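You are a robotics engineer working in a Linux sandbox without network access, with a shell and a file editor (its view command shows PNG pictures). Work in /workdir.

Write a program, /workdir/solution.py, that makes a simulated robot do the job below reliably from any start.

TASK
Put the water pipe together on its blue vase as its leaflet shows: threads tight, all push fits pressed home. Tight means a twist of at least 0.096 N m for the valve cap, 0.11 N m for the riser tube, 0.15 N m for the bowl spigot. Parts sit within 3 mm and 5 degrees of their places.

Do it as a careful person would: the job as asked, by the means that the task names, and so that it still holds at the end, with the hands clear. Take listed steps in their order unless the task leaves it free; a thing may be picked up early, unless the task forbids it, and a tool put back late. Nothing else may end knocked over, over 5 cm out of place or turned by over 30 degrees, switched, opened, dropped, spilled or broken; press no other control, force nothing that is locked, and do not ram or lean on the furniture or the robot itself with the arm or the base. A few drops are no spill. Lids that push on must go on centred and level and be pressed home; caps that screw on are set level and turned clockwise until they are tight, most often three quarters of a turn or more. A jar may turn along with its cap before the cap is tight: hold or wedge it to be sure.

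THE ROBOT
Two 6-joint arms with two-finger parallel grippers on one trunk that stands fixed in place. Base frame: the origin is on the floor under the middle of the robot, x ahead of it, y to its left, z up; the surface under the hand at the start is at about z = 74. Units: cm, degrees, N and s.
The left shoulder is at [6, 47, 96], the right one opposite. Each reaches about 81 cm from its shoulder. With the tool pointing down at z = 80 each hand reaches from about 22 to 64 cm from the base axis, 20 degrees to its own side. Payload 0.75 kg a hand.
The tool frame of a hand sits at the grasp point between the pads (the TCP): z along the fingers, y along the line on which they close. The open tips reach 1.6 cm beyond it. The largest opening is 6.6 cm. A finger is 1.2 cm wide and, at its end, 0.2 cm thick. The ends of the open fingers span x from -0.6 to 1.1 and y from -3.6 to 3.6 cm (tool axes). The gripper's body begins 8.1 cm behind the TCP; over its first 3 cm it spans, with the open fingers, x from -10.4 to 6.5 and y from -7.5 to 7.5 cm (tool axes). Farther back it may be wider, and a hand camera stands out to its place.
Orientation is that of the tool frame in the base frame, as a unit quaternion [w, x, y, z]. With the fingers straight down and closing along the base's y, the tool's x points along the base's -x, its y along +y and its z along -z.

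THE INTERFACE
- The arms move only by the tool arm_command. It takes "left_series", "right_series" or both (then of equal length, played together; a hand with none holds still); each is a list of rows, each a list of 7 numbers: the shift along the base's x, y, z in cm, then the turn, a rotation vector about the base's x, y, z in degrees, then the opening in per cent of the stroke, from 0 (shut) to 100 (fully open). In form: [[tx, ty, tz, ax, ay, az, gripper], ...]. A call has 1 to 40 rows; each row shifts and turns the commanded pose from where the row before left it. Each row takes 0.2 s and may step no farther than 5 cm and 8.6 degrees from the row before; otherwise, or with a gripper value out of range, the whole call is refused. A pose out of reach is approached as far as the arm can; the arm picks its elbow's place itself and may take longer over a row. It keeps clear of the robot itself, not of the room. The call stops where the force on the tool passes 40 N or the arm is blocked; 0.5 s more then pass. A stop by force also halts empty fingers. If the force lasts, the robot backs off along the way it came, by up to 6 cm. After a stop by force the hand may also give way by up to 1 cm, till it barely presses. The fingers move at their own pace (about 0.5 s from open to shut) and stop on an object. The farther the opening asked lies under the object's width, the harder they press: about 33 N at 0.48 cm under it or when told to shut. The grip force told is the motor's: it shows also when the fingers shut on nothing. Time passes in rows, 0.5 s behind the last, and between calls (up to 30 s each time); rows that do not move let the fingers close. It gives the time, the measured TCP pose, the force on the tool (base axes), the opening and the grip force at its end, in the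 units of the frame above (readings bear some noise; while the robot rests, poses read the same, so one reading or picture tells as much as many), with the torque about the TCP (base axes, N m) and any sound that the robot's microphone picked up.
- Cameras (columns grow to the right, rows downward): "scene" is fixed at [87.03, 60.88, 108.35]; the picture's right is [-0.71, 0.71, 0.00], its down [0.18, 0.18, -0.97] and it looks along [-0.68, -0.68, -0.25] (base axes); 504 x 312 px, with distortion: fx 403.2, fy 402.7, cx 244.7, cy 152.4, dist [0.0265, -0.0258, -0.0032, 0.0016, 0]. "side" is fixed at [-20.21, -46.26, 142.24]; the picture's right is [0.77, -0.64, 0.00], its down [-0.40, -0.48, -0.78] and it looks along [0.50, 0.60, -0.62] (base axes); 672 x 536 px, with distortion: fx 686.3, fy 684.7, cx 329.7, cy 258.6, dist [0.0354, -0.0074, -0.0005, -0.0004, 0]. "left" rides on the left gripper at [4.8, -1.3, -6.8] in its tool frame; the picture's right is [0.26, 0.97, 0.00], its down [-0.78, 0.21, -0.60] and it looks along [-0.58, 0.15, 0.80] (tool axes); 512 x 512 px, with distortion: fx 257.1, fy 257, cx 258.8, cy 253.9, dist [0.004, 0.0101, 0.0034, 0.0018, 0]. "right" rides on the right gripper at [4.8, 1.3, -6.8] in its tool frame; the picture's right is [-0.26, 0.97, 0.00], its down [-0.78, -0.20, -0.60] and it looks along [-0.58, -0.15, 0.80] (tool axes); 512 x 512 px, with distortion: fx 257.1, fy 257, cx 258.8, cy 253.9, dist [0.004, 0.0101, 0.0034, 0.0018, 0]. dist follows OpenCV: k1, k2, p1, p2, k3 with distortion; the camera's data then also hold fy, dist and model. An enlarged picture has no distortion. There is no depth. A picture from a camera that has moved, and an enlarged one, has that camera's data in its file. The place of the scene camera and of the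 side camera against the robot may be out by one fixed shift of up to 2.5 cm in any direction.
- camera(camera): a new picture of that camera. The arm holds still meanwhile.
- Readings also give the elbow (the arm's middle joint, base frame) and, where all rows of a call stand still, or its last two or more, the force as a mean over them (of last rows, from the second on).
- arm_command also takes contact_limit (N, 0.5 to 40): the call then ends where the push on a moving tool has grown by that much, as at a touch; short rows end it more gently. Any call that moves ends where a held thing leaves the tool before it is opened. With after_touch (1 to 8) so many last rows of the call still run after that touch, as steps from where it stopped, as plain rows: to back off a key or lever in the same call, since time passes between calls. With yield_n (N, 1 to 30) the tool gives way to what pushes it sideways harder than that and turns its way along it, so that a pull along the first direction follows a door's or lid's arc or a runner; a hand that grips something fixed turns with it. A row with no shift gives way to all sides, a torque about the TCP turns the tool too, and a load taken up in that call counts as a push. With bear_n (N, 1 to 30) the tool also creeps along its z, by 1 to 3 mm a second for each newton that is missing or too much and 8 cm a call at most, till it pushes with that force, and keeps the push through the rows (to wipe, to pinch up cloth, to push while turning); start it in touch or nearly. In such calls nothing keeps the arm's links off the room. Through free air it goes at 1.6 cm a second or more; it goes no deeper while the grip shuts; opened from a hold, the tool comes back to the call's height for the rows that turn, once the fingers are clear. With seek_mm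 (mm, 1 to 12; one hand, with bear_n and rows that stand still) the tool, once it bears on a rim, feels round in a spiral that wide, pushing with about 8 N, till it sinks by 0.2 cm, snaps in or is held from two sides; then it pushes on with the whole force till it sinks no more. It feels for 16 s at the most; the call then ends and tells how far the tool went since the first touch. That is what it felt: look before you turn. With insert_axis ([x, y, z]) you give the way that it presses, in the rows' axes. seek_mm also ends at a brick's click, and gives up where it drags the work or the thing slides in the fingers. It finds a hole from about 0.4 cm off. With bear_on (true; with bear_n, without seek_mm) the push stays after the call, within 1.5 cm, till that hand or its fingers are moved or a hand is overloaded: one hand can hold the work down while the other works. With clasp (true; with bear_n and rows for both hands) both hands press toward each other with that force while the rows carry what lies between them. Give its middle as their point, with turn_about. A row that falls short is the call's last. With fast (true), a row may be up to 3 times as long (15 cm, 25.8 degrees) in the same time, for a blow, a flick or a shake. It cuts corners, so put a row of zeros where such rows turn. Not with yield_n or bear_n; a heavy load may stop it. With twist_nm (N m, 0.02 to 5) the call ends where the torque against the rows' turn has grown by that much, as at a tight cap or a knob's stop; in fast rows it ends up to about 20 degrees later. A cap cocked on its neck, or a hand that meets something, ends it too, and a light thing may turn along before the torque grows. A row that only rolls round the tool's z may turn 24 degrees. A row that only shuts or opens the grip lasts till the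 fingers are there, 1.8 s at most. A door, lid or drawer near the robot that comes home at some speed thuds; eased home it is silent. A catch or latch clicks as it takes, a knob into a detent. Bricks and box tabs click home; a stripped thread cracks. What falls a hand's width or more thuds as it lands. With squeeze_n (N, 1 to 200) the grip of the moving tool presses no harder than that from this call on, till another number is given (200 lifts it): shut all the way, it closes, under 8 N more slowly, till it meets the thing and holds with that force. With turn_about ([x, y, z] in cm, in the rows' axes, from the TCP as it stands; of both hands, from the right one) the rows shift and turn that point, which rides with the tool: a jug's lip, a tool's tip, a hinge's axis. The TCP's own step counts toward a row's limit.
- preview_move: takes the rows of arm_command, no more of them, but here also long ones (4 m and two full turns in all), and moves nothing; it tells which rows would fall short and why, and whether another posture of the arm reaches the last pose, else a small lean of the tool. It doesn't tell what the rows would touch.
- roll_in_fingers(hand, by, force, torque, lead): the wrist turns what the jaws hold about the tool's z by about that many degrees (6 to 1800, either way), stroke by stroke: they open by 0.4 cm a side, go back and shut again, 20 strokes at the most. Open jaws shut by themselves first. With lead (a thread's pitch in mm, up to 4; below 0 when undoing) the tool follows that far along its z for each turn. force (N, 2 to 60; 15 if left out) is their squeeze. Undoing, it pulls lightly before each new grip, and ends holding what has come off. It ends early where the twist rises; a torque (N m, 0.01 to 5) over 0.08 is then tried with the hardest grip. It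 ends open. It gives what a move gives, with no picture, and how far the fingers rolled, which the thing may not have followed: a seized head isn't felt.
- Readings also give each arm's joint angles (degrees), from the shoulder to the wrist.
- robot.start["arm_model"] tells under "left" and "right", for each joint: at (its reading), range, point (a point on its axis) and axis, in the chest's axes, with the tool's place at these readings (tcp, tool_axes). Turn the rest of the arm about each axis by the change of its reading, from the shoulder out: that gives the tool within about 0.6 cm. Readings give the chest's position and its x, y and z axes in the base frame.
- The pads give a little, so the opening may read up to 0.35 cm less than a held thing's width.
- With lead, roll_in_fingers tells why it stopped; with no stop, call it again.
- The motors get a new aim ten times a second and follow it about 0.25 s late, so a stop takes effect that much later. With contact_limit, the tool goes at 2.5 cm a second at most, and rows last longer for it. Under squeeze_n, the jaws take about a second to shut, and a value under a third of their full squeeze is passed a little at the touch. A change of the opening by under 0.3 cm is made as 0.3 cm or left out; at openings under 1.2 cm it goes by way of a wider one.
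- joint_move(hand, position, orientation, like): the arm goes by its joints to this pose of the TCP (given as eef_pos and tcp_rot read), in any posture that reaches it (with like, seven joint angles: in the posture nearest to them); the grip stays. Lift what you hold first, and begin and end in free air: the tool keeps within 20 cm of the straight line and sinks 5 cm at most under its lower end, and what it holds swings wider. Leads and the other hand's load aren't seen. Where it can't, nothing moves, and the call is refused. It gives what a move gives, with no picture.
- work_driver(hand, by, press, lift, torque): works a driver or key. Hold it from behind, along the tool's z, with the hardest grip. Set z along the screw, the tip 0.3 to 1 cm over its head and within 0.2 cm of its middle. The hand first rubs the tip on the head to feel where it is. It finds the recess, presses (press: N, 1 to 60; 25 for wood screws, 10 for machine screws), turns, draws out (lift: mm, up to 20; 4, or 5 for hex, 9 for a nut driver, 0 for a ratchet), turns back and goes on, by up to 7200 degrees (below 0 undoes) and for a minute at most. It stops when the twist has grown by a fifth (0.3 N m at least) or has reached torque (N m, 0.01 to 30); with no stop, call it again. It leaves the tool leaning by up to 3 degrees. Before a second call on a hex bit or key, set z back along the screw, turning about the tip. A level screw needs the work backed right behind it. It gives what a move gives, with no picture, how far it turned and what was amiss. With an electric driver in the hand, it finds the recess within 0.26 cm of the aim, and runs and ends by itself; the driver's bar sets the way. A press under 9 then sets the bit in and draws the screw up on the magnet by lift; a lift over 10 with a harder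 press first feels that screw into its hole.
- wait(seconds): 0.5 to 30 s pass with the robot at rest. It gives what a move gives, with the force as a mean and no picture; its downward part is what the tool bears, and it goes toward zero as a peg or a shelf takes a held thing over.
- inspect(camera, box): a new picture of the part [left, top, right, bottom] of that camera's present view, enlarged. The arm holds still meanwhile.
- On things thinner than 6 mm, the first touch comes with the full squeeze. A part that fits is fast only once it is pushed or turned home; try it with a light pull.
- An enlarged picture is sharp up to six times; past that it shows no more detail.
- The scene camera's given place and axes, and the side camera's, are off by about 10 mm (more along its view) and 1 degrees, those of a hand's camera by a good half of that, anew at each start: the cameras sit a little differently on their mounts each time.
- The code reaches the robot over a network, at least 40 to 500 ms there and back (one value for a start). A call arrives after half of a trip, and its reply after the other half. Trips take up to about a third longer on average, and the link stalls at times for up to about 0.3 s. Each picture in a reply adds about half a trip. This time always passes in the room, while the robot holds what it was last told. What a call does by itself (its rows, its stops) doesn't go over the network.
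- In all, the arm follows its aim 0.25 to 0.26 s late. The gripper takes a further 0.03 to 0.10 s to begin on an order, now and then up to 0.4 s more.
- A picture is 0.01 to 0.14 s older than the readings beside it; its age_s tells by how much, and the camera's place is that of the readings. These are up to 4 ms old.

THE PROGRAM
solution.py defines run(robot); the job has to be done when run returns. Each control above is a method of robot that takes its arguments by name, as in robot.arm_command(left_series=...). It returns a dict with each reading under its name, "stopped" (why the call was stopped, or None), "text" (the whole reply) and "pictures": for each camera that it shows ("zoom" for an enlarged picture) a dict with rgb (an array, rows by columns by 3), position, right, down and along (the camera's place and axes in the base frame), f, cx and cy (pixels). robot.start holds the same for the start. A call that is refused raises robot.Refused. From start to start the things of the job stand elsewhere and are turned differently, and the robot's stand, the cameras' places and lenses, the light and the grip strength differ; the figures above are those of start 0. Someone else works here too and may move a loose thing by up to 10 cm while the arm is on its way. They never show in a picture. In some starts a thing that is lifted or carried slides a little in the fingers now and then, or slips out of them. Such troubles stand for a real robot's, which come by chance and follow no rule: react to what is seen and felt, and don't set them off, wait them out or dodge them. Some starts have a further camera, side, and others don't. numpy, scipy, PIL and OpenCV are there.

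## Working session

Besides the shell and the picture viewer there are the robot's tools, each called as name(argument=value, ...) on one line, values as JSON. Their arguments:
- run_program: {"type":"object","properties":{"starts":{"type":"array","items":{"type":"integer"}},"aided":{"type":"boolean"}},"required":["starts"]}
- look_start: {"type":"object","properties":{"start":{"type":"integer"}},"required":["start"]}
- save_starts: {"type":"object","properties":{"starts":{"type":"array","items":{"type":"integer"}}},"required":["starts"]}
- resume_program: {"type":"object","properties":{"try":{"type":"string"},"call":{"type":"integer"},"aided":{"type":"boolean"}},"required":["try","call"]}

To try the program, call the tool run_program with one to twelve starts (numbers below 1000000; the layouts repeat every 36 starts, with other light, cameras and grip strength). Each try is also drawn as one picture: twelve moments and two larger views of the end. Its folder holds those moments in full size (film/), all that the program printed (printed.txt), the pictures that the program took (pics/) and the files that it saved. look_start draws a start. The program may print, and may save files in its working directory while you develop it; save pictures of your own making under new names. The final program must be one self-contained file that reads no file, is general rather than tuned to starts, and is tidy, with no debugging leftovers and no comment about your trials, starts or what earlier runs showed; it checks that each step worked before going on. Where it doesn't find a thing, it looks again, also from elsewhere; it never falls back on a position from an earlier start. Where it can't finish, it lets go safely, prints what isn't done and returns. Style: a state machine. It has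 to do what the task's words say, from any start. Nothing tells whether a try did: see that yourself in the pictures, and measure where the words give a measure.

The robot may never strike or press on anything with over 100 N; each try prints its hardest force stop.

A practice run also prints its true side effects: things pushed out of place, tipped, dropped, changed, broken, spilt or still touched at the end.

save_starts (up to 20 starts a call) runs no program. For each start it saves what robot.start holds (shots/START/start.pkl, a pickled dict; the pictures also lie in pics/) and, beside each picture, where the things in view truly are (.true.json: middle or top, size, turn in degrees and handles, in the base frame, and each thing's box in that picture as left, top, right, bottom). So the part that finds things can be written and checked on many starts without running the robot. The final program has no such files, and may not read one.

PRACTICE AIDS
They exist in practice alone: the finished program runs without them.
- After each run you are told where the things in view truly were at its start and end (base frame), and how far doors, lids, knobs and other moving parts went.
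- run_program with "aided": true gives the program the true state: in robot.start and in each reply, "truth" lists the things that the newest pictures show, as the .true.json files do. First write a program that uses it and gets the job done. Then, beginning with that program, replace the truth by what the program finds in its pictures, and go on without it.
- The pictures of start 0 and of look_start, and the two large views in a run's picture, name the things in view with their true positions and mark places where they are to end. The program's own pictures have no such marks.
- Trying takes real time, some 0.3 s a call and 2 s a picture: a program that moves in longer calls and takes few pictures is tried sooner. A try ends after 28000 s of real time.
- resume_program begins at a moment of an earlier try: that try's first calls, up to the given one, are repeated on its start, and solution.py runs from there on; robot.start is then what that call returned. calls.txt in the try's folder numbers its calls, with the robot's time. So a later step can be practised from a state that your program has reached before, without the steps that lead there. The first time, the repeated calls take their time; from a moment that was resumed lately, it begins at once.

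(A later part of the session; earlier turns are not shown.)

View /tmp/t.png

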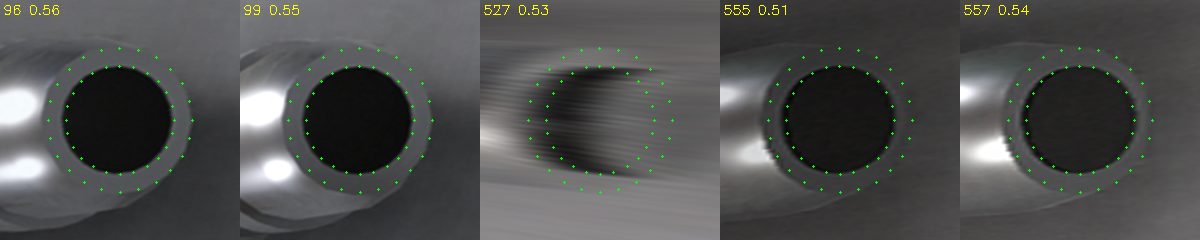

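```bash
cd /workdir/dev; ls; wc -l src/*; cat mk.sh
```

```text
armerr.pkl
armerr.py
armfit.py
big.py
calfinger.py
calgen.py
calrack.py
calshape.py
ck.py
d36
dry.py
dry36.py
ed.py
exp
fake.py
fingerposes.pkl
from.sh
lg
lib.py
memlog
mk.sh
mont.py
mv.py
ov
q_tmp.py
rackviews.pkl
rg
seq.py
settle.py
shapes.pkl
shots.py
sm
src
sv.py
t_ekf.py
t_plan.py
t_scan.py
tv.py
upto.py
vl.py
wh.py
why.py
   210 src/a_geom.py
   181 src/b_shapes.py
   108 src/c_parts.py
   273 src/d_vision.py
   169 src/e_belief.py
   158 src/f_arm.py
   353 src/g_sight.py
   385 src/h_plan.py
   246 src/i_look.py
   233 src/j_errands.py
   570 src/k_job.py
  2886 total
#!/bin/bash
# mk.sh [exp]: build solution.py from src (+ tracing and an experiment)
cd /workdir/dev
if [ -z "$1" ]; then cat src/*.py > ../solution.py; else cat src/*.py exp/trace.py exp/$1.py > ../solution.py; fi
python3 -m py_compile ../solution.py && wc -l ../solution.py
Run 036: processes peak at 1.1 GB -> sandbox memory limits parallel starts
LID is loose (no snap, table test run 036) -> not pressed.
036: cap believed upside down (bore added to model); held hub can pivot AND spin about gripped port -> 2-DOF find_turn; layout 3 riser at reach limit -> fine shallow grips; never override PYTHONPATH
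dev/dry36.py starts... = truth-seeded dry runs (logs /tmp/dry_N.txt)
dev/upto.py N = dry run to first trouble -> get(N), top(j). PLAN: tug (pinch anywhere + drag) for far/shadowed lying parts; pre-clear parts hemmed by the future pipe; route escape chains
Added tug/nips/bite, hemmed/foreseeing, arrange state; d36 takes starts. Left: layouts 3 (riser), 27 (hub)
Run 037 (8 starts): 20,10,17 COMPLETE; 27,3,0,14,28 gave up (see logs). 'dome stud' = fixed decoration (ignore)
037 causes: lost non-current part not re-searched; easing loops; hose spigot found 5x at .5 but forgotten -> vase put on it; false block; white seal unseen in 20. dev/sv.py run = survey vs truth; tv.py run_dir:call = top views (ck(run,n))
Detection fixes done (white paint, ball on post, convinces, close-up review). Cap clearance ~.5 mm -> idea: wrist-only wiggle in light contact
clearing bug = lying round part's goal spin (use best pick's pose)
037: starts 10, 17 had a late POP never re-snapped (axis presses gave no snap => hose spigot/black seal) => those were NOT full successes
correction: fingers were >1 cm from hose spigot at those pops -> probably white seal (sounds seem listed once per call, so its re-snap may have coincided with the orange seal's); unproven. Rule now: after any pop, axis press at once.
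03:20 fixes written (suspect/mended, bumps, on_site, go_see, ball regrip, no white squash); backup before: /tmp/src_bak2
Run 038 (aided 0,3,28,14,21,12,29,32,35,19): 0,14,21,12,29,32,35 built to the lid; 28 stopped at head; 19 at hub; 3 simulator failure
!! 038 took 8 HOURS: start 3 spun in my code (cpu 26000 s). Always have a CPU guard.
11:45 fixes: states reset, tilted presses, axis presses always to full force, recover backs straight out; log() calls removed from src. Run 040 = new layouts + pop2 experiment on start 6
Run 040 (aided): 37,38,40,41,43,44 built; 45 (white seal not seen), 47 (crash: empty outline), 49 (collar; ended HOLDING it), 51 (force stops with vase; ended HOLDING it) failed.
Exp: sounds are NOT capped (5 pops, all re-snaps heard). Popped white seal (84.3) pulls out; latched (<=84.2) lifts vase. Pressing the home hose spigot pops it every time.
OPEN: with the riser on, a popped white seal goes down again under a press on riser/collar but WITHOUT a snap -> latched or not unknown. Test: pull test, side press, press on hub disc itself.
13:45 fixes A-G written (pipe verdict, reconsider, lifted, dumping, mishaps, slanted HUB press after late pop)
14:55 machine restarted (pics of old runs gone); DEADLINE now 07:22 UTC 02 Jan
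```

```bash
cd /workdir/dev; cat src/h_plan.py
```

```text
# ---------------------------------------------------------------- the leaflet's steps, and ways to hold the parts

class Step:
    """A part's seat on the part under it, how far above the seat the two meet, and how it is made fast.

    The fingertips can press on the part at a (height, opening), and a push fit then snaps home.
    A thread is turned by a pinch at a (height, width) and needs a torque (N m).
    """

    def __init__(self, name, onto, seat, entry, offset=0.0, stem=0.0, press=None, snaps=False, torque=None, pinch=None):
        self.name, self.onto, self.entry, self.mouth = name, onto, entry, entry + stem
        self.press, self.snaps, self.torque, self.pinch = press, snaps, torque, pinch
        self.seat = Pose(p=(offset, 0, seat))


STEPS = [
    Step("white seal", "vase", 8.9, 1.6, press=(2.5, 4.3), snaps=True),
    Step("hub", "white seal", -6.0, 1.82, stem=6.68, press=(10.6, 3.8), snaps=True),
    Step("ball", "hub", 10.7, 1.22, -PORT),
    Step("black seal", "hub", 11.11, 1.0, PORT, press=(1.8, 1.6), snaps=True),
    Step("valve cap", "hub", 10.77, 1.15, -PORT, torque=0.096, pinch=(0.6, 2.58)),
    Step("hose spigot", "black seal", 0.5, 1.3, press=(4.1, 0.0), snaps=True),
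    Step("riser", "hub", 10.78, 0.67, press=(1.5, 1.7), torque=0.11, pinch=(0.45, 2.79)),
    Step("collar", "riser", 1.5, 6.9, press=(2.6, 1.5)),
    Step("bead", "riser", 4.1, 4.3, press=(3.0, 1.55)),
    Step("dish", "riser", 7.1, 1.3, press=(0.26, 1.6)),
    Step("bowl spigot", "riser", 7.5, 0.9, press=(1.3, 2.05), torque=0.15, pinch=(0.45, 2.7)),
    Step("orange seal", "bowl spigot", 1.3, 1.5, press=(0.79, 2.6), snaps=True),
    Step("head", "orange seal", 0.79, 1.21, press=(3.7, 0.0), snaps=True),
    Step("lid", "head", 4.5, 0.7, press=(1.6, 2.5)),
]
HUB, OFF_AXIS, HEAD = STEPS[1], STEPS[2:6], STEPS[12]

# Places to pinch: the point (x, z) on the part, its width there, the slope of the wall (degrees), and how far
# a soft part is squashed to hold it. A cone can only be pinched at its foot (z = 0), with the fingertips on the table.
HOLDS = {
    "vase": [(0, 9.4, 5.27)],
    "white seal": [(2.18, 2.15, 0.95), (1.91, 0.4, 0.43)],
    "hub": [(PORT, 11.55, 2.3), (-PORT, 11.5, 1.78), (4.6, 9.7, 2.4), (-4.6, 9.7, 2.4), (0, 9.8, 5.19), (0, 7.55, 3.38)],
    "ball": [(0, 0.8, 1.2)],
    "black seal": [(0, 1.6, 2.3, 0, 0.16), (0, 0.3, 1.62, 0, 0.16)],
    "valve cap": [(0, 1.4, 2.58), (0, 0.5, 2.58)],
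    "hose spigot": [(0, 3.35, 1.34), (0, 1.7, 1.88)],
    "riser": [(0, 3.0, 1.0), (0, 6.6, 1.0), (0, 1.0, 2.79), (0, 0.45, 2.79)],
    "collar": [(0, 0, 3.57)],
    "bead": [(0, 1.7, 3.8)],
    "dish": [(5.5, 1.05, 0.25, 33)],
    "bowl spigot": [(0, 2.2, 1.58), (0, 0.7, 2.7)],
    "orange seal": [(0, 1.6, 2.35, 0, 0.2), (0, 0.4, 3.19, 0, 0.2)],
    "head": [(0, 4.55, 5.37), (0, 0.9, 3.57)],
    "lid": [(0, 2.8, 1.77), (0, 0.8, 5.6)],
}
AMPLE, SCANT = 1.5, 0.9
SPINS = [Pose(rot(EZ * spin)) for spin in range(0, 360, 15)]
# The far corners (x, y toward the middle, z) of the boxes that the robot keeps clear round its trunk and a shoulder.
TRUNK = np.array([[17.7, 99.0, 85.3], [15.0, -33.0, 92.0]])
FOREARM = [3.8, 3.8, 3.8, 4.6, 5.6, 5.6, 4.8]  # The radii of the balls round it, from the elbow on.
CLUTTER = 5.0  # How high other things on the bench are taken to be.
PARK = np.array([10.0, -25.0, 105.0, 0.0, 100.0, 0.0])


def on_tiptoe(R, z):
    """The tool's pose with these axes in which the lowest edge of the fingertips is at this height on a part's axis."""
    return Pose(R, z * EZ - R @ [PINCH[0] - np.clip(1.4 * R[2, 0], -0.35, 0.35), 0, TIP])


class Grip:
    """The tool's pose in a part's frame, the part's width there, and the openings that let it in and hold it."""

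    rank, low = 0.0, False

    def __init__(self, pose, width, play, closing=0.0):
        self.pose, self.width, self.opening, self.closing = pose, width, min(width + play, Arm.STROKE), closing

    def holds(self, width):
        """Whether fingers that came to rest this far apart have the part as planned."""
        return abs(width - (self.closing or self.width - 0.15)) < 0.5 if self.width else width > 0.3

    @classmethod
    def on(cls, R, play, x, z, width, slope=0, squash=None):
        R = rot(EY * slope) @ R
        grip = cls(Pose(R, [x, 0, z] - R @ PINCH), width, play, width - squash if squash else 0.0)
        if z == 0:
            grip.pose, grip.low = on_tiptoe(R, 0.13 + 0.2 * abs(R[2, 0])), True
        return grip

    def at(self, pose):
        return Grip(pose @ self.pose, self.width, self.opening - self.width)

    def gap(self, body):
        """The least gap to the part's own points as the hand comes in and the fingers begin to close."""
        stages = [(back, hand_balls(self.opening)) for back in (0, 0.7, 1.5, 3)] + [(0, hand_balls(self.width + 0.7))]
        return min((body.query(backed(self.pose, back) @ balls[:, :3])[0] - balls[:, 3]).min() for back, balls in stages)


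@functools.lru_cache(None)
def grips(name, play):
    """The grips on a part, each ranked by its place and by the play that the open fingers leave."""
    body, found = cKDTree(SHAPES[name].surface(0.15)[0]), []
    for rank, hold in enumerate(HOLDS[name]):
        spins = range(0, 360, 30) if name == "hub" else (90, -90) if hold[0] else (0,)
        for spin, tilt in itertools.product(spins, range(-168, 181, 12 if play == AMPLE else 6)):
            grip = Grip.on(tool_axes(spin, tilt), play, *hold)
            if grip.gap(body) > 0.21:
                grip.rank = rank * (0.3 if name == "hub" else 1.5) + 5 * (AMPLE - play)
                found.append(grip)
    return found


def bite(points, normals, tool):
    """How surely (1 at best) the pads would hold a surface if they closed at about this pose, and how far apart."""
    (x, y, z), facing = (tool.inv @ points).T, normals @ tool.R[:, 1]
    squares, widths = [], []
    for aside, deeper in ((0, 0), (0.3, 0), (-0.3, 0), (0, 0.25), (0, -0.25)):
        between = (abs(x - PINCH[0] - aside) < 0.45) & (abs(z - TIP + 0.55 - deeper) < 0.5) & (abs(y) < Arm.STROKE / 2)
        if between.sum() < 6:
            return 0.0, 0.0
        low, high = y[between].min(), y[between].max()
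        squares.append(min(facing[between & (y > high - 0.1)].max(), -facing[between & (y < low + 0.1)].min()))
        widths.append(high - low)
    return min(squares) - np.ptp(widths) / 3, widths[0]


def alike(name, pose, every):
    """The poses that are the same to a thing as this one; for one that stands, at every so many degrees."""
    if not SHAPES[name].round:
        return [pose]
    plain = Pose(rot(EZ * heading(pose.axis)) @ rot(EY * angle(pose.axis, EZ)), pose.p)
    if abs(pose.axis[2]) > 0.7:
        return [plain @ Pose(rot(EZ * spin)) for spin in range(0, 360, every)]
    return [plain @ Pose(rot(EZ * (side + spin))) for side in (0, 180) for spin in (-45, -36, *range(-30, 31, 5), 36, 45)]


def backed(tool, distance):
    return tool.shifted(-distance * tool.axis)


# ---------------------------------------------------------------- planning postures and routes

@functools.lru_cache(60)
def hand_balls(width):
    """Balls (x, y, z, radius) that cover the hand at this opening."""
    half = [(x, width / 2 + 0.08 + 0.27 * h, TIP - h, 0.08 + 0.17 * h) for h in (0.1, 0.6, 1.2, 2.0, 3.0, 4.2)
            for x in np.linspace(-0.1 - 0.25 * h, 0.76 + 0.08 * h, 3)]
    half += [(x, width / 2 + 1.5, z, 1.15) for x in (-1.7, 0, 1.7) for z in (-4.4, -6.2)]
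    half += [(x, y, -8.5, 2.0) for x in (-1.1, 1.1) for y in (1.2, 3.7, 6.2)]
    half += [(4.9, 1.1, -7.5, 2.3), (-4.3, 1.0, -9.3, 1.7), (-5.5, 0.5, -12, 3.2), (-8.2, 0.5, -12, 3.2)]
    return np.vstack([half, np.multiply(half, [1, -1, 1, 1]), [(0, 0, z, 4.0) for z in (-12.5, -16, -19.5)]])


def arm_balls(tool, q, balls):
    """The middles and radii of the balls round the hand and the forearm, for a stack of postures."""
    R, tcp, elbow, wrist, _ = tool.model.chain(q)
    forearm = elbow[:, None] + (wrist - elbow)[:, None] * np.linspace(0.2, 0.9, 7)[:, None]
    middles = np.concatenate([balls[:, :3] @ R.transpose(0, 2, 1) + tcp[:, None], forearm], 1)
    return tool.base.local @ middles, np.r_[balls[:, 3], FOREARM]


def cloud(name, pose):
    shape = SHAPES[name]
    return pose @ shape.surface(0.4 if shape.radius < 15 else 1.2)[0]


class Space:
    """The room that an arm has among the things and the furniture."""

    def __init__(self, world, arm, floor, reserved, unless):
        self.world, self.arm, self.tool, self.floor = world, arm, arm.tool, floor
        things = [thing for thing in world.things.values() if thing.known or thing.base.name == "vase" and thing.sightings]
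        points = [cloud(thing.name, thing.pose) for thing in things if thing not in (*unless, arm.held)]
        self.tree = cKDTree(np.vstack([*points, *reserved, np.zeros((1, 3))]), balanced_tree=False)
        self.clutter = world.chart.away(world.chart.clutter())

    def balls(self):
        """The balls round the hand as it is now, and round what it holds."""
        hand = hand_balls(round(max(self.arm.width, self.arm.opening), 1))
        if not self.arm.held:
            return hand
        load = self.arm.held.local @ self.arm.held.shape.surface(1.0)[0]
        return np.vstack([hand, np.c_[load, np.full(len(load), 0.2)]])

    def over_clutter(self, points, radii):
        """The gaps between balls and the bench's other things, whose heights are only guessed."""
        return np.hypot(self.world.chart.read(self.clutter, points), np.maximum(points[..., 2] - TABLE - CLUTTER, 0)) - radii

    def gaps(self, q, balls):
        """For each posture, the least gap between the arm and the room."""
        points, radii = arm_balls(self.tool, q, balls)
        things = self.tree.query(points, distance_upper_bound=7.0)[0]
        as_read = arm_balls(self.tool, q - self.tool.errors[0], balls)[0]
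        trunk = norm(np.maximum((self.tool.base.local.inv @ as_read)[:, :, None] * [1, self.tool.model.side, 1] - TRUNK, 0),
                     axis=-1).min(-1)
        clutter, floor = np.maximum(self.over_clutter(points, radii), 0.25), points[..., 2] - self.floor - radii
        return np.min([things - radii, trunk - radii, floor + 0.5, 4 * floor - 0.3, clutter], (0, 2))

    def apart(self, q, balls):
        """For each posture, the least gap to the other arm, where it is and where it is about to be."""
        other = self.arm.other
        theirs, sizes = arm_balls(other.tool, np.array([other.tool.q, *other.claims]), hand_balls(round(other.width)))
        points, radii = arm_balls(self.tool, q, balls)
        distance, nearest = cKDTree(theirs.reshape(-1, 3)).query(points, 3)
        return (distance - sizes[nearest % len(sizes)] - radii[:, None]).min((1, 2))

    def strain(self, q, room):
        """What a posture costs for being near a joint's limit, a straight wrist or a straight arm."""
        cost = 10 / (abs(room) + 1.5) + 4 * np.exp(-(q[:, 4] / 14) ** 2) + (q[:, 3] / 80) ** 2 + (q[:, 5] / 160) ** 4
        straight = 10 * np.exp((math.degrees(self.tool.model.crank) + 10 - q[:, 2]) / 14)
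        return np.where(room > 0, cost + straight, np.inf)

    def rate(self, tools, opening, rise, shut=None):
        """What it costs to work at each of these tool poses, to back away from it and to rise from it."""
        balls = hand_balls(round(opening, 1))
        if shut:
            closed = hand_balls(round(shut, 1))
            balls = np.vstack([balls, closed[abs(closed[:, 2] + 3) < 2]])
        R, p = np.array([tool.R for tool in tools]), np.array([tool.p for tool in tools])
        there = self.tool.solve(R, p)
        solved = [there] + [self.tool.solve(R, p + shift, there[0]) for shift in (-2 * R[..., 2], -5 * R[..., 2], rise * EZ)]
        cost = np.max([self.strain(q, room) for q, room in solved], 0)
        for failed in self.arm.failures:
            cost += 4 * np.exp(-norm(p - failed.p, axis=1) / 3 - norm(R - failed.R, axis=(1, 2)) ** 2)
        gap = np.full(len(tools), 1.8)
        for q, _ in solved:
            some = np.isfinite(cost) & (gap > 0.08)
            gap[some] = np.minimum(gap[some], self.gaps(q[some], balls))
        cost[some] -= 6 * np.minimum(self.over_clutter(*arm_balls(self.tool, there[0][some], balls)).min(1), 0)
        return np.where(gap > 0.08, cost + 1.2 / np.maximum(gap, 0.08), np.inf)

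    def route(self, goal, margin):
        """Postures that lead to the goal and, away from their ends, keep a margin to everything; or None."""
        start, balls, random = self.tool.q, self.balls(), np.random.default_rng(int(10 * margin))
        nodes = [start, goal]
        for q in (start, goal):
            pose = self.tool.at(q)
            aside = random.uniform([-9, -9, 0], [9, 9, 22], (8 if margin > 1.9 else 24, 3))
            for shift in (4 * EZ, 9 * EZ, 15 * EZ, -6 * pose.axis, -12 * pose.axis, *aside):
                raised, room = self.tool.solve(pose.R, pose.p + shift, q)
                nodes += [raised] * int(room > 0)
        for share, back, bend in random.uniform([-0.2, 5, -10], [1.2, 50, 35], (30, 3)):
            between = start + (goal - start) * np.clip(share + random.normal(0, 0.2, 6), 0, 1)
            nodes.append(np.clip(between + [0, -back, bend, 0, (back - bend) / 2, 0], *(self.tool.model.limits + [6, -6]).T))
        nodes = np.array(nodes)
        nodes = nodes[np.r_[True, True, self.gaps(nodes[2:], balls) > 0]]
        ends = np.minimum(self.gaps(nodes[:2], balls), self.apart(nodes[:2], balls) - 1)
        tips = self.tool.model.chain(nodes[:2])[1]

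        def clear(a, b):
            q = np.linspace(a, b, int(abs(b - a) @ [1.0, 1.0, 0.8, 0.3, 0.4, 0.2] / (margin + 0.5)) + 3)
            need = (ends - 0.25 + 0.07 * margin * norm(self.tool.model.chain(q)[1][:, None] - tips, axis=-1)).min(1)
            return (np.minimum(self.gaps(q, balls), self.apart(q, balls) - 1) >= np.minimum(need, margin)).all()

        lengths = norm((nodes[:, None] - nodes) * [1, 1, 1, 0.6, 0.6, 0.4], axis=-1) + 6
        tried = set()
        while True:
            before = dijkstra(lengths, indices=0, return_predecessors=True)[1]
            if before[1] < 0:
                return None
            path = [1]
            while path[0]:
                path.insert(0, before[path[0]])
            for edge in set(zip(path, path[1:])) - tried:
                tried.add(edge)
                lengths[edge] *= clear(*nodes[list(edge)])
            if all(lengths[edge] for edge in zip(path, path[1:])):
                return nodes[path[1:]]

    def viewpoint(self, points, distances, slopes, worth):
        """The posture from which the camera best sees these points; worth(sight, distance) rates a line of sight."""
        target, gaze = points.mean(0), swing([-0.2, 0, 1], EZ)
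        lines = list(itertools.product(range(0, 360, 15), slopes))
        R = np.array([tool_axes(azimuth, 90 - slope) for azimuth, slope in lines])
        line, roll, distance = np.array(list(itertools.product(range(len(lines)), range(5), distances))).T
        sight = R[line, :, 2]
        R = R[line] @ turns(2, np.radians(60.0 * (roll - 2))) @ gaze
        eyes = target - sight * distance[:, None]
        q, room = self.tool.solve(R, eyes - R @ self.tool.mount.p)
        cost = 0.5 * self.strain(q, room - 2) + norm(q - self.tool.q, axis=1) / 150 - worth(sight, distance)
        other, balls = self.arm.other, self.balls()
        screens = [(shape, other.tool.pose) for shape in (HAND, *fingers(round(other.width, 2)))]
        screens += [(thing.shape, thing.pose) for thing in self.world.known()]

        @functools.lru_cache(None)
        def hidden_share(k):
            eye = Pose(p=eyes[line == k][0]).inv
            near = [(shape, eye @ pose) for shape, pose in screens if in_line(
                SHAPES["white seal"], eye @ Pose(p=target), shape, eye @ pose)]
            return hidden(eye @ points, near).mean()

        best = np.inf, None
        for i in np.argsort(cost):
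            if cost[i] >= best[0] - 1.0:
                break
            total = cost[i] + 5 * hidden_share(line[i])
            if total < best[0] and self.apart(q[[i]], balls)[0] > 3 and self.gaps(q[[i]], balls)[0] > 2.2:
                best = total, q[i]
        return best[1]

    def ways(self, choice, poses, rise, balance=None):
        """For each grip of a choice that will do, the best of these poses of a part at which to take it or to let it go.

        A heavy part pivots in the fingers if its point of balance lies far to the side of the line on which they close.
        """
        found, up = [], np.array([pose.R[2] for pose in poses])
        for grip in choice:
            lean = up @ grip.pose.R
            askew = abs(lean[:, 1]) - abs(grip.pose.R[2, 1])
            some = np.flatnonzero((lean[:, 2] < 0.25) & (askew < 0.75))
            if len(some):
                cost = self.rate([poses[i] @ grip.pose for i in some], grip.opening, rise, grip.width) + grip.rank / 2
                tilt = np.degrees(np.arccos(np.minimum(-lean[some, 2], 1)))
                cost += tilt / 30 + np.maximum(tilt - 66, 0) / 6 + 5 * abs(askew[some])
                if balance is not None:
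                    cost += (up[some] @ cross(balance - grip.pose @ PINCH, grip.pose.R[:, 1]) / 2) ** 6
                found.append(Way(cost.min(), self.arm, grip, poses[some[cost.argmin()]]))
        return sorted((way for way in found if way.cost < np.inf), key=first)

    def nips(self, thing):
        """The ways to get any bit of a part between the fingertips, if only well enough to drag it; a cone is not squeezed."""
        spots = [(x, 0, z) for x, z, *_ in HOLDS[thing.name]] + [z * EZ for z in np.arange(0.7, thing.shape.height, 1.4)]
        ahead, found = heading(thing.middle - self.tool.model.shoulder), []
        axes = [tool_axes(ahead + aside, tilt, roll) for aside in range(-56, 57, 8)
                for tilt in (0, 12, 24, *range(34, 63, 4)) for roll in range(-90, 91, 15)]
        for spot in np.maximum(thing.pose @ np.array(spots), [-np.inf, -np.inf, TABLE + 0.65]):
            tools = [Pose(R, spot - R @ (PINCH + 0.1 * EZ)) for R in axes]
            for opening in (2.8, 4.4, Arm.STROKE):
                costs = self.rate(tools, opening, 1.0)
                for i in np.argsort(costs)[:min(60, np.isfinite(costs).sum())]:
                    square, width = bite(*thing.shape.surface(0.15), thing.pose.inv @ tools[i])
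                    grip = Grip(thing.pose.inv @ tools[i], 0.0, opening, width * (thing.name == "collar"))
                    if square > 0.4:
                        found.append(Way(costs[i] + 25 * (1 - square) + 4 * abs(tools[i].R[2, 1]), self.arm, grip, thing.pose))
        return found


Way = collections.namedtuple("Way", "cost arm grip pose")


class Errand:
    """An arm takes a part at one pose and brings it to another, where the other arm's errand may begin."""

    def __init__(self, thing, pick, put, onward=None):
        self.thing, self.arm, self.grip, self.start, self.goal = thing, pick.arm, pick.grip, pick.pose, put.pose
        self.onward, self.cost = onward, pick.cost + put.cost + (onward.cost + 2 if onward else 0)


def hands_gap(one, other):
    """The room between two hands as they come to these grips and close, less an allowance that grows toward the wrists."""
    balls = [np.vstack([hand_balls(grip.width), hand_balls(grip.opening), hand_balls(grip.opening) - [0, 0, 2, 0]])
             for grip in (one, other)]
    sizes = [each[:, 3] + 0.08 * (TIP - each[:, 2]) for each in balls]
    return (cdist(one.pose @ balls[0][:, :3], other.pose @ balls[1][:, :3]) - sizes[0][:, None] - sizes[1]).min()


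@functools.lru_cache(4000)
def spin_between(name, giver, taker):
    """The turn of a part about its axis that leaves most room between two hands with these grips, or None."""
    gap, spin = max(((hands_gap(giver, taker.at(spin)), spin) for spin in SPINS[::3 if SHAPES[name].round else 24]), key=first)
    return spin if gap > 0.25 else None


def meeting(thing, spaces, pick, put):
    """The errand in which one hand passes a part to the other in free air, or None."""
    spin = spin_between(thing.name, pick.grip, put.grip)
    if spin is None:
        return None
    tools = {pick.arm: pick.grip.pose, put.arm: spin @ put.grip.pose}
    facing = swing(tools[pick.arm].axis - tools[put.arm].axis, put.arm.model.shoulder - pick.arm.model.shoulder)
    R = np.array([rot([pitch, 0, yaw]) @ rot(EY * roll) @ facing
                  for pitch, yaw, roll in itertools.product((-20, 0, 20), (-25, 0, 25), range(0, 360, 20))])
    spots = np.array(list(itertools.product((27, 35, 43), (-20, -10, 0, 10, 20), (TABLE + 12, TABLE + 20))), float)
    R, spots = np.tile(R, (len(spots), 1, 1)), np.repeat(spots, len(R), 0)
    p, cost, postures = spots - R @ thing.pivot, (spots[:, 2] - TABLE) / 12, {}
    for arm, tool in tools.items():
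        postures[arm], room = arm.tool.solve(R @ tool.R, p + R @ tool.p)
        cost = cost + spaces[arm].strain(postures[arm], room - 6)
    for i in np.argsort(cost)[:min(60, (cost < 12).sum())]:
        poses = Pose(R[i], p[i]), Pose(R[i], p[i]) @ spin
        if spaces[pick.arm].tree.query(cloud(thing.name, poses[0]), distance_upper_bound=3)[0].min() > 3:
            give, take = (Way(spaces[way.arm].rate([pose @ way.grip.pose], way.grip.opening, 0)[0] / 2, way.arm, way.grip, pose)
                          for way, pose in zip((pick, put), poses))
            if give.cost + take.cost < cost[i] / 2 + 1.5:
                return Errand(thing, pick, give, Errand(thing, take, put))
    return None
```

```bash
cd /workdir/dev; cat src/k_job.py | head -330
```

```text
# ---------------------------------------------------------------- the job, as a state machine

class Job(Planner):
    """Each state is a method that does one piece of work, checks it and returns the next state.

    survey -> arrange -> choose, which starts one of these chains; each of them leads back to choose:
        make_site -> take -> carry -> set_down       moves the vase, or a part that is in the way
        tug, swivel                                  drag a part into reach, turn the pipe
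        take -> carry -> (offer -> take -> carry) -> fit    sets a part on its seat, if need be from hand to hand
        fasten -> (press | steady -> screw) -> confirm      makes it fast and looks that it is home
    When all parts are on, choose leads to finish. Any trouble leads to recover, and too much of it to give_up.
    """

    TRIES, STATES = 9, 150  # For each of the leaflet's steps.
    THINKING = 3000.0  # Seconds of computing for the whole job.

    def __init__(self, robot):
        super().__init__(robot)
        self.mishaps = (Trouble, robot.Refused, ArithmeticError, IndexError, ValueError)
        self.tries, self.carries, self.pressed, self.pops = 0, 0, [], 0
        self.errand, self.replan, self.arrive, self.checks = None, None, None, collections.Counter()
        self.worker, self.target, self.arc, self.ready, self.states = self.arms[0], None, None, False, 0
        self.deadline = time.thread_time() + self.THINKING

    def run(self):
        state = self.survey
        while state:
            state = self.attempt(state)

    def attempt(self, state):
        """Runs a state, unless the job has stopped getting on."""
        self.states += 1
        if self.states > self.STATES or time.thread_time() > self.deadline:
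            self.states, self.deadline = 0, math.inf
            return self.give_up
        try:
            return state()
        except self.mishaps as trouble:
            print(f"In '{state.__name__}': {trouble}.")
            self.tries += 1
            return self.recover if self.tries < self.TRIES else self.give_up

    # ------------------------------------------------------------ finding and planning

    def survey(self):
        for arm in self.arms:
            self.calibrate(arm)
        self.search(list(SHAPES), 24)
        self.face_leaflet()
        self.world.relax()
        for thing in sorted(self.world.known(), key=lambda thing: -thing.trust):
            self.world.settle(thing, 3.0)
        self.floor = TABLE
        self.chart.fence(np.vstack([cloud(thing.name, thing.pose) for thing in self.loose() + [self.things["vase"]]]))
        return self.arrange

    def arrange(self):
        """Settles where the pipe is to stand."""
        self.site, self.ready = self.things["vase"].pose.p, False
        if self.awkwardness(self.site) > 5 or self.bumped() or not self.sited():
            self.site = self.best_site()
        return self.choose

    def choose(self):
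        if not self.todo:
            return self.finish
        step, vase = self.todo[0], self.things["vase"]
        thing = self.things[step.name]
        for part in self.loose():
            part.trust *= sunk(part.name, part.pose) < 1.2
        seen_once = [self.things[each.name] for each in self.todo if self.things[each.name].sightings]
        for needed in (vase, *(arm.held for arm in self.arms if arm.held), *seen_once, thing):
            if needed.trust <= SURE:
                self.find_again(needed)
        if any(arm.held for arm in self.arms):
            return self.carry
        if self.hub_bare() and abs(self.skew()) > (60 if thing.parent else 18) and self.tries < 4:
            return self.swivel
        if self.entered(step):
            return self.fasten
        if not self.ready:
            return self.make_site
        if not self.sited() and step is STEPS[0]:
            return self.arrange
        self.site = vase.pose.p
        return self.begin(functools.partial(self.fitting, step), self.fit, thing)

    def make_site(self):
        """Clears the pipe's site and its surroundings, part by part, and then brings the vase there."""
        if self.bumped():
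            return self.arrange
        for thing in self.loose():
            plan = functools.partial(self.clearing, thing)
            self.checks[thing.name] += 1
            if self.on_site(thing) or self.checks[thing.name] < 4 and self.hemmed(thing) and (plan() or not self.picks(thing)):
                return self.begin(plan, self.set_down, thing)
            self.checks[thing.name] = 4
        if not self.sited():
            return self.begin(self.siting, self.set_down, self.things["vase"])
        self.ready, self.tries = True, self.tries // 2
        return self.choose

    def siting(self):
        vase = self.things["vase"]
        if self.bumped():
            return None
        return self.errand_to(vase, self.picks(vase), [Pose(p=self.site) @ spin for spin in SPINS], 7.0)

    def begin(self, plan, arrive, thing):
        """Starts the planned errand or, if there is none, one that eases the way for it."""
        self.errand, self.replan, self.arrive = plan(), plan, arrive
        if self.errand:
            return self.take
        self.tries += 1
        if self.tries < self.TRIES:
            self.errand = self.easing(thing)
            if self.errand:
                eased = self.errand.thing
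                self.replan, self.arrive = functools.partial(self.clearing, eased, thing.middle, eased.middle), self.set_down
                return self.take
            self.errand = self.tugging(thing)
            if self.errand:
                return self.tug
        thing.trust = SURE
        raise Trouble(f"no way was found to bring the {thing.name} to its place")

    # ------------------------------------------------------------ taking and carrying

    def grasp(self, arm, thing, grip, start):
        """Closes a hand on a thing, steering by its own camera; gives where the thing then lies in the fingers."""
        def tool():
            return thing.like(start) @ grip.pose

        arm.opening, planned = grip.opening, tool()
        self.approach(arm, backed(planned, 5), planned.shifted(3 * EZ), planned)
        for back in (2.2, 0.6):
            thing.base.loosen(variances([0.1, 0.1, 0.03], 1.0 if thing.base is thing else 0.3))
            self.make_sure(arm, thing, insist=back > 1)
            if norm(tool().p - planned.p) > 1.2 or norm(rotvec(tool().R @ planned.R.T)) > 30:
                raise Trouble(f"the {thing.name} is not where it was")
            arm.reach(backed(tool(), back), 0.2 + back / 10)
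        arm.reach(tool(), 0.13)
        if grip.low:
            arm.glide(arm.tool.pose.shifted(-0.35 * EZ), 0.3, free=False)
        arm.set_fingers(grip.closing)
        for rise in (0.15, 0.25, 0.35):
            if thing.name == "ball" and arm.width > grip.width - 0.06:  # The fingers have met its post, which is wider.
                arm.set_fingers(grip.opening)
                arm.reach(tool().shifted(rise * EZ), 0.05)
                arm.set_fingers(grip.closing)
        if not grip.holds(arm.width):
            thing.base.jostle()
            raise Trouble(f"the fingers closed to {arm.width} cm at the {thing.name}")
        return grip.pose.inv.shifted((arm.tool.pose.inv @ (tool() @ PINCH) - PINCH) * [1, 0, 1])

    def take(self):
        arm, thing = self.errand.arm, self.errand.thing
        lie = self.grasp(arm, thing, self.errand.grip, self.errand.start)
        if thing is self.newest and thing.base.name == "vase" and self.entered(self.todo[0]):
            self.let_go(arm)  # From close by it has proved to be in its seat, where it may be fast already.
            return self.choose
        thing.put(arm.tool.pose @ lie, variances(0.05, 1.0), arm.tool)
        if self.errand.grip.closing:
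            thing.shape = Squashed(thing.shape, lie.R[1], arm.width / self.errand.grip.width)
        thing.jostle()
        arm.held, self.carries = thing, 0
        if arm.other.held:
            self.let_go(arm.other)
        elif arm.glide(lifted(arm, thing), 1.5, free=False):
            thing.put(self.errand.start, variances(0.4, 4.0))
            thing.trust, arm.held = SURE, None
            raise Trouble(f"the {thing.name} did not come up")
        arm.claims = arm.other.claims = []
        self.make_sure(arm, thing)
        return self.carry

    def tug(self):
        """Drags a part that cannot be taken where it lies, and looks for it anew."""
        arm, thing = self.errand.arm, self.errand.thing
        shift = self.errand.goal.p - self.errand.start.p
        self.grasp(arm, thing, self.errand.grip, self.errand.start)
        start, rise = arm.tool.pose, (0.5 if self.errand.grip.closing else 2) * HOVER * EZ
        thing.put(thing.pose.shifted(shift), variances(1.0, 10.0))
        thing.trust, arm.claims = SURE, []
        for pose in (start.shifted(rise), start.shifted(shift + rise), start.shifted(shift)):
            if arm.glide(pose, 0.6, free=False):
                break
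        arm.resync()
        self.let_go(arm)
        arm.glide(arm.tool.pose.shifted(3 * EZ), 1.5)
        self.find_again(thing)
        return self.choose

    def carry(self):
        """Plans anew from the way in which the part truly lies in the fingers; one that keeps failing is put down."""
        thing, self.carries = self.errand.thing, self.carries + 1
        self.errand = self.replan() if self.carries < 5 else None
        if not self.errand:
            self.replan, self.arrive = functools.partial(self.clearing, thing), self.set_down
            self.errand, self.tries = self.replan() or self.dumping(self.holder(thing)), self.tries + 1
        if not self.errand:
            return self.give_up
        return self.offer if self.errand.onward else self.arrive

    def offer(self):
        """Holds a part out to the other hand; if it has turned in the fingers on the way, the plan is made anew."""
        errand, thing = self.errand, self.errand.thing
        self.tries += 0.5
        if self.tries >= self.TRIES:
            raise Trouble(f"the {thing.name} went from hand to hand without a useful grip")
        self.approach(errand.arm, *[self.carrying(errand.goal)] * 2)
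        thing.jostle()
        self.make_sure(errand.arm, thing, insist=False)
        if norm(rotvec(thing.like(errand.goal).R @ errand.goal.R.T)) > 7 and self.carries < 3:
            return self.carry
        self.errand = errand.onward
        return self.take

    def carrying(self, pose):
        """The tool's pose that gives the held thing this pose, turned about its axis as planned."""
        errand = self.errand
        return spun_like(pose, errand.goal @ errand.grip.pose @ errand.thing.local) @ errand.thing.local.inv

    def let_go(self, arm):
        arm.held, arm.steadies = None, False
        arm.set_fingers(arm.width + 1.1)
        arm.glide(backed(arm.tool.pose, 4.0), 1.5)
        arm.claims = []

    def set_down(self):
        arm, thing, goal = self.errand.arm, self.errand.thing, self.errand.goal
        self.approach(arm, self.carrying(goal.shifted(5 * EZ)), self.carrying(goal))
        for _ in range(3):
            thing.jostle()
            self.make_sure(arm, thing, insist=False)
            if angle(thing.pose.axis, goal.axis) < 8:
                break
            arm.glide(self.carrying(goal.shifted(5 * EZ)))
        self.bumps.append(thing.middle)
        arm.reach(self.carrying(goal.shifted(HOVER * EZ)), 0.2, pace=1.5)
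        arm.glide(self.carrying(goal.shifted(-1.5 * HOVER * EZ)), 0.3, free=False)
        thing.put(resting(thing.name, thing.pose), variances([0.3, 0.3, 0.1], 2.0))
        self.let_go(arm)
        self.make_sure(arm, thing)
        self.world.settle(thing)
        if thing.name != "vase" or angle(thing.pose.axis, EZ) < 3:
            self.bumps.pop()
        return self.choose

    # ------------------------------------------------------------ fitting and fastening

    def height(self, step):
        """How far a part is above its seat."""
        return (self.seat(step).inv @ self.things[step.name].middle)[2] - SHAPES[step.name].middle[2]

    def entered(self, step):
        """Whether a part is in or on the mouth of its seat."""
        local = self.seat(step).inv @ self.things[step.name].pose
        foot = local @ ((step.mouth - step.entry) * EZ)
        return norm(foot[:2]) < 0.55 and -0.6 < self.height(step) < step.entry - 0.05 and local.axis[2] > 0.9

    def attach(self, step, height, shift, tilt):
        """Takes a part to sit this high over its seat, give or take a shift (cm) and a tilt (degrees)."""
        thing = self.things[step.name]
        pose = spun_like(self.seat(step) @ Pose(p=height * EZ), thing.pose)
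        thing.put(pose, variances([shift, shift, 3 * shift], [tilt, tilt, 30]), self.things[step.onto])
        self.world.pin(thing, pose, 99, [99, 99, 1])

    def fit(self):
        step, arm, thing, vase = self.todo[0], self.errand.arm, self.errand.thing, self.things["vase"]

        def tool(height):
            return self.carrying(self.seat(step) @ Pose(p=height * EZ))

        def inspect(camera):
            low, high = self.seat(step) @ ((step.mouth - 2) * EZ), thing.pose @ (thing.shape.height * EZ)
            pipe, part = self.look_at_pipe(camera, (low + high) / 2, max(norm(high - low) / 2, min(thing.shape.radius, 4)) + 1.5)
            return self.expect_pipe(camera) if pipe is False else part

        def lower(depth):
            """Goes down into the seat's mouth; a part that rests on the rim is edged toward the middle."""
            aside = np.zeros(3)
            for _ in range(7):
                arm.glide(tool(step.entry - depth).shifted(aside), min(0.3 + depth / 4, 0.6), free=False)
                thing.jostle(0.3)
                vase.jostle(0.1)
                inspect(arm.other)
                if step.name == "ball" or self.height(step) < step.entry - 0.12:
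                    return
                aside = np.clip(aside + (self.seat(step) @ foot - thing.pose @ foot) * [1, 1, 0], -0.5, 0.5)
            raise Trouble(f"the {thing.name} did not go in")

        foot = (step.mouth - step.entry) * EZ
        self.approach(arm, tool(step.mouth + 2.5), tool(0))
        thing.jostle()
        vase.jostle(0.5)
        seen = [inspect(arm)]
        for height in (step.mouth + 1.0, step.entry + 0.5):
            self.watch(arm.other, thing, self.things[step.onto], self.seat(step) @ ((step.mouth + 1) * EZ))
            seen += [self.expect_pipe(arm.other), inspect(arm.other)]
            if verdict(seen) is False or len(seen) > 3 and not any(seen):
                thing.trust = SURE
                raise Trouble(f"the {thing.name} was not seen where it should be")
            arm.reach(tool(height), 0.15, thing.local @ foot)
        thing.jostle(0.15)
        inspect(arm)
        inspect(arm.other)
        arm.reach(tool(step.entry + 0.3), 0.07, thing.local @ foot)
        for depth in (0.17,) if step.name == "ball" else (0.5, step.entry - 0.15):
            lower(depth)
        self.attach(step, self.height(step) if step.snaps or step.torque else 0, 0.06, 1.5)
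        self.let_go(arm)
        vase.jostle(0.3)
        inspect(arm.other)
        self.worker = arm
        return self.choose

    def fasten(self):
        step = self.target = self.todo[0]
        return self.press if step.snaps else self.steady if step.torque else self.confirm

    def come_over(self, step, arm, ways, z):
        """Brings the open fingers over a seated part and looks at it; gives the height from which they can leave."""
        thing = self.things[step.name]
        clear = self.height(step) + thing.shape.height - z
        tools = [self.seat(step) @ way for way in ways[::-1]]
        self.approach(arm, backed(tools[-1].shifted(0.5 * EZ), clear + 2.0), *tools)
        thing.base.jostle(0.4)
```

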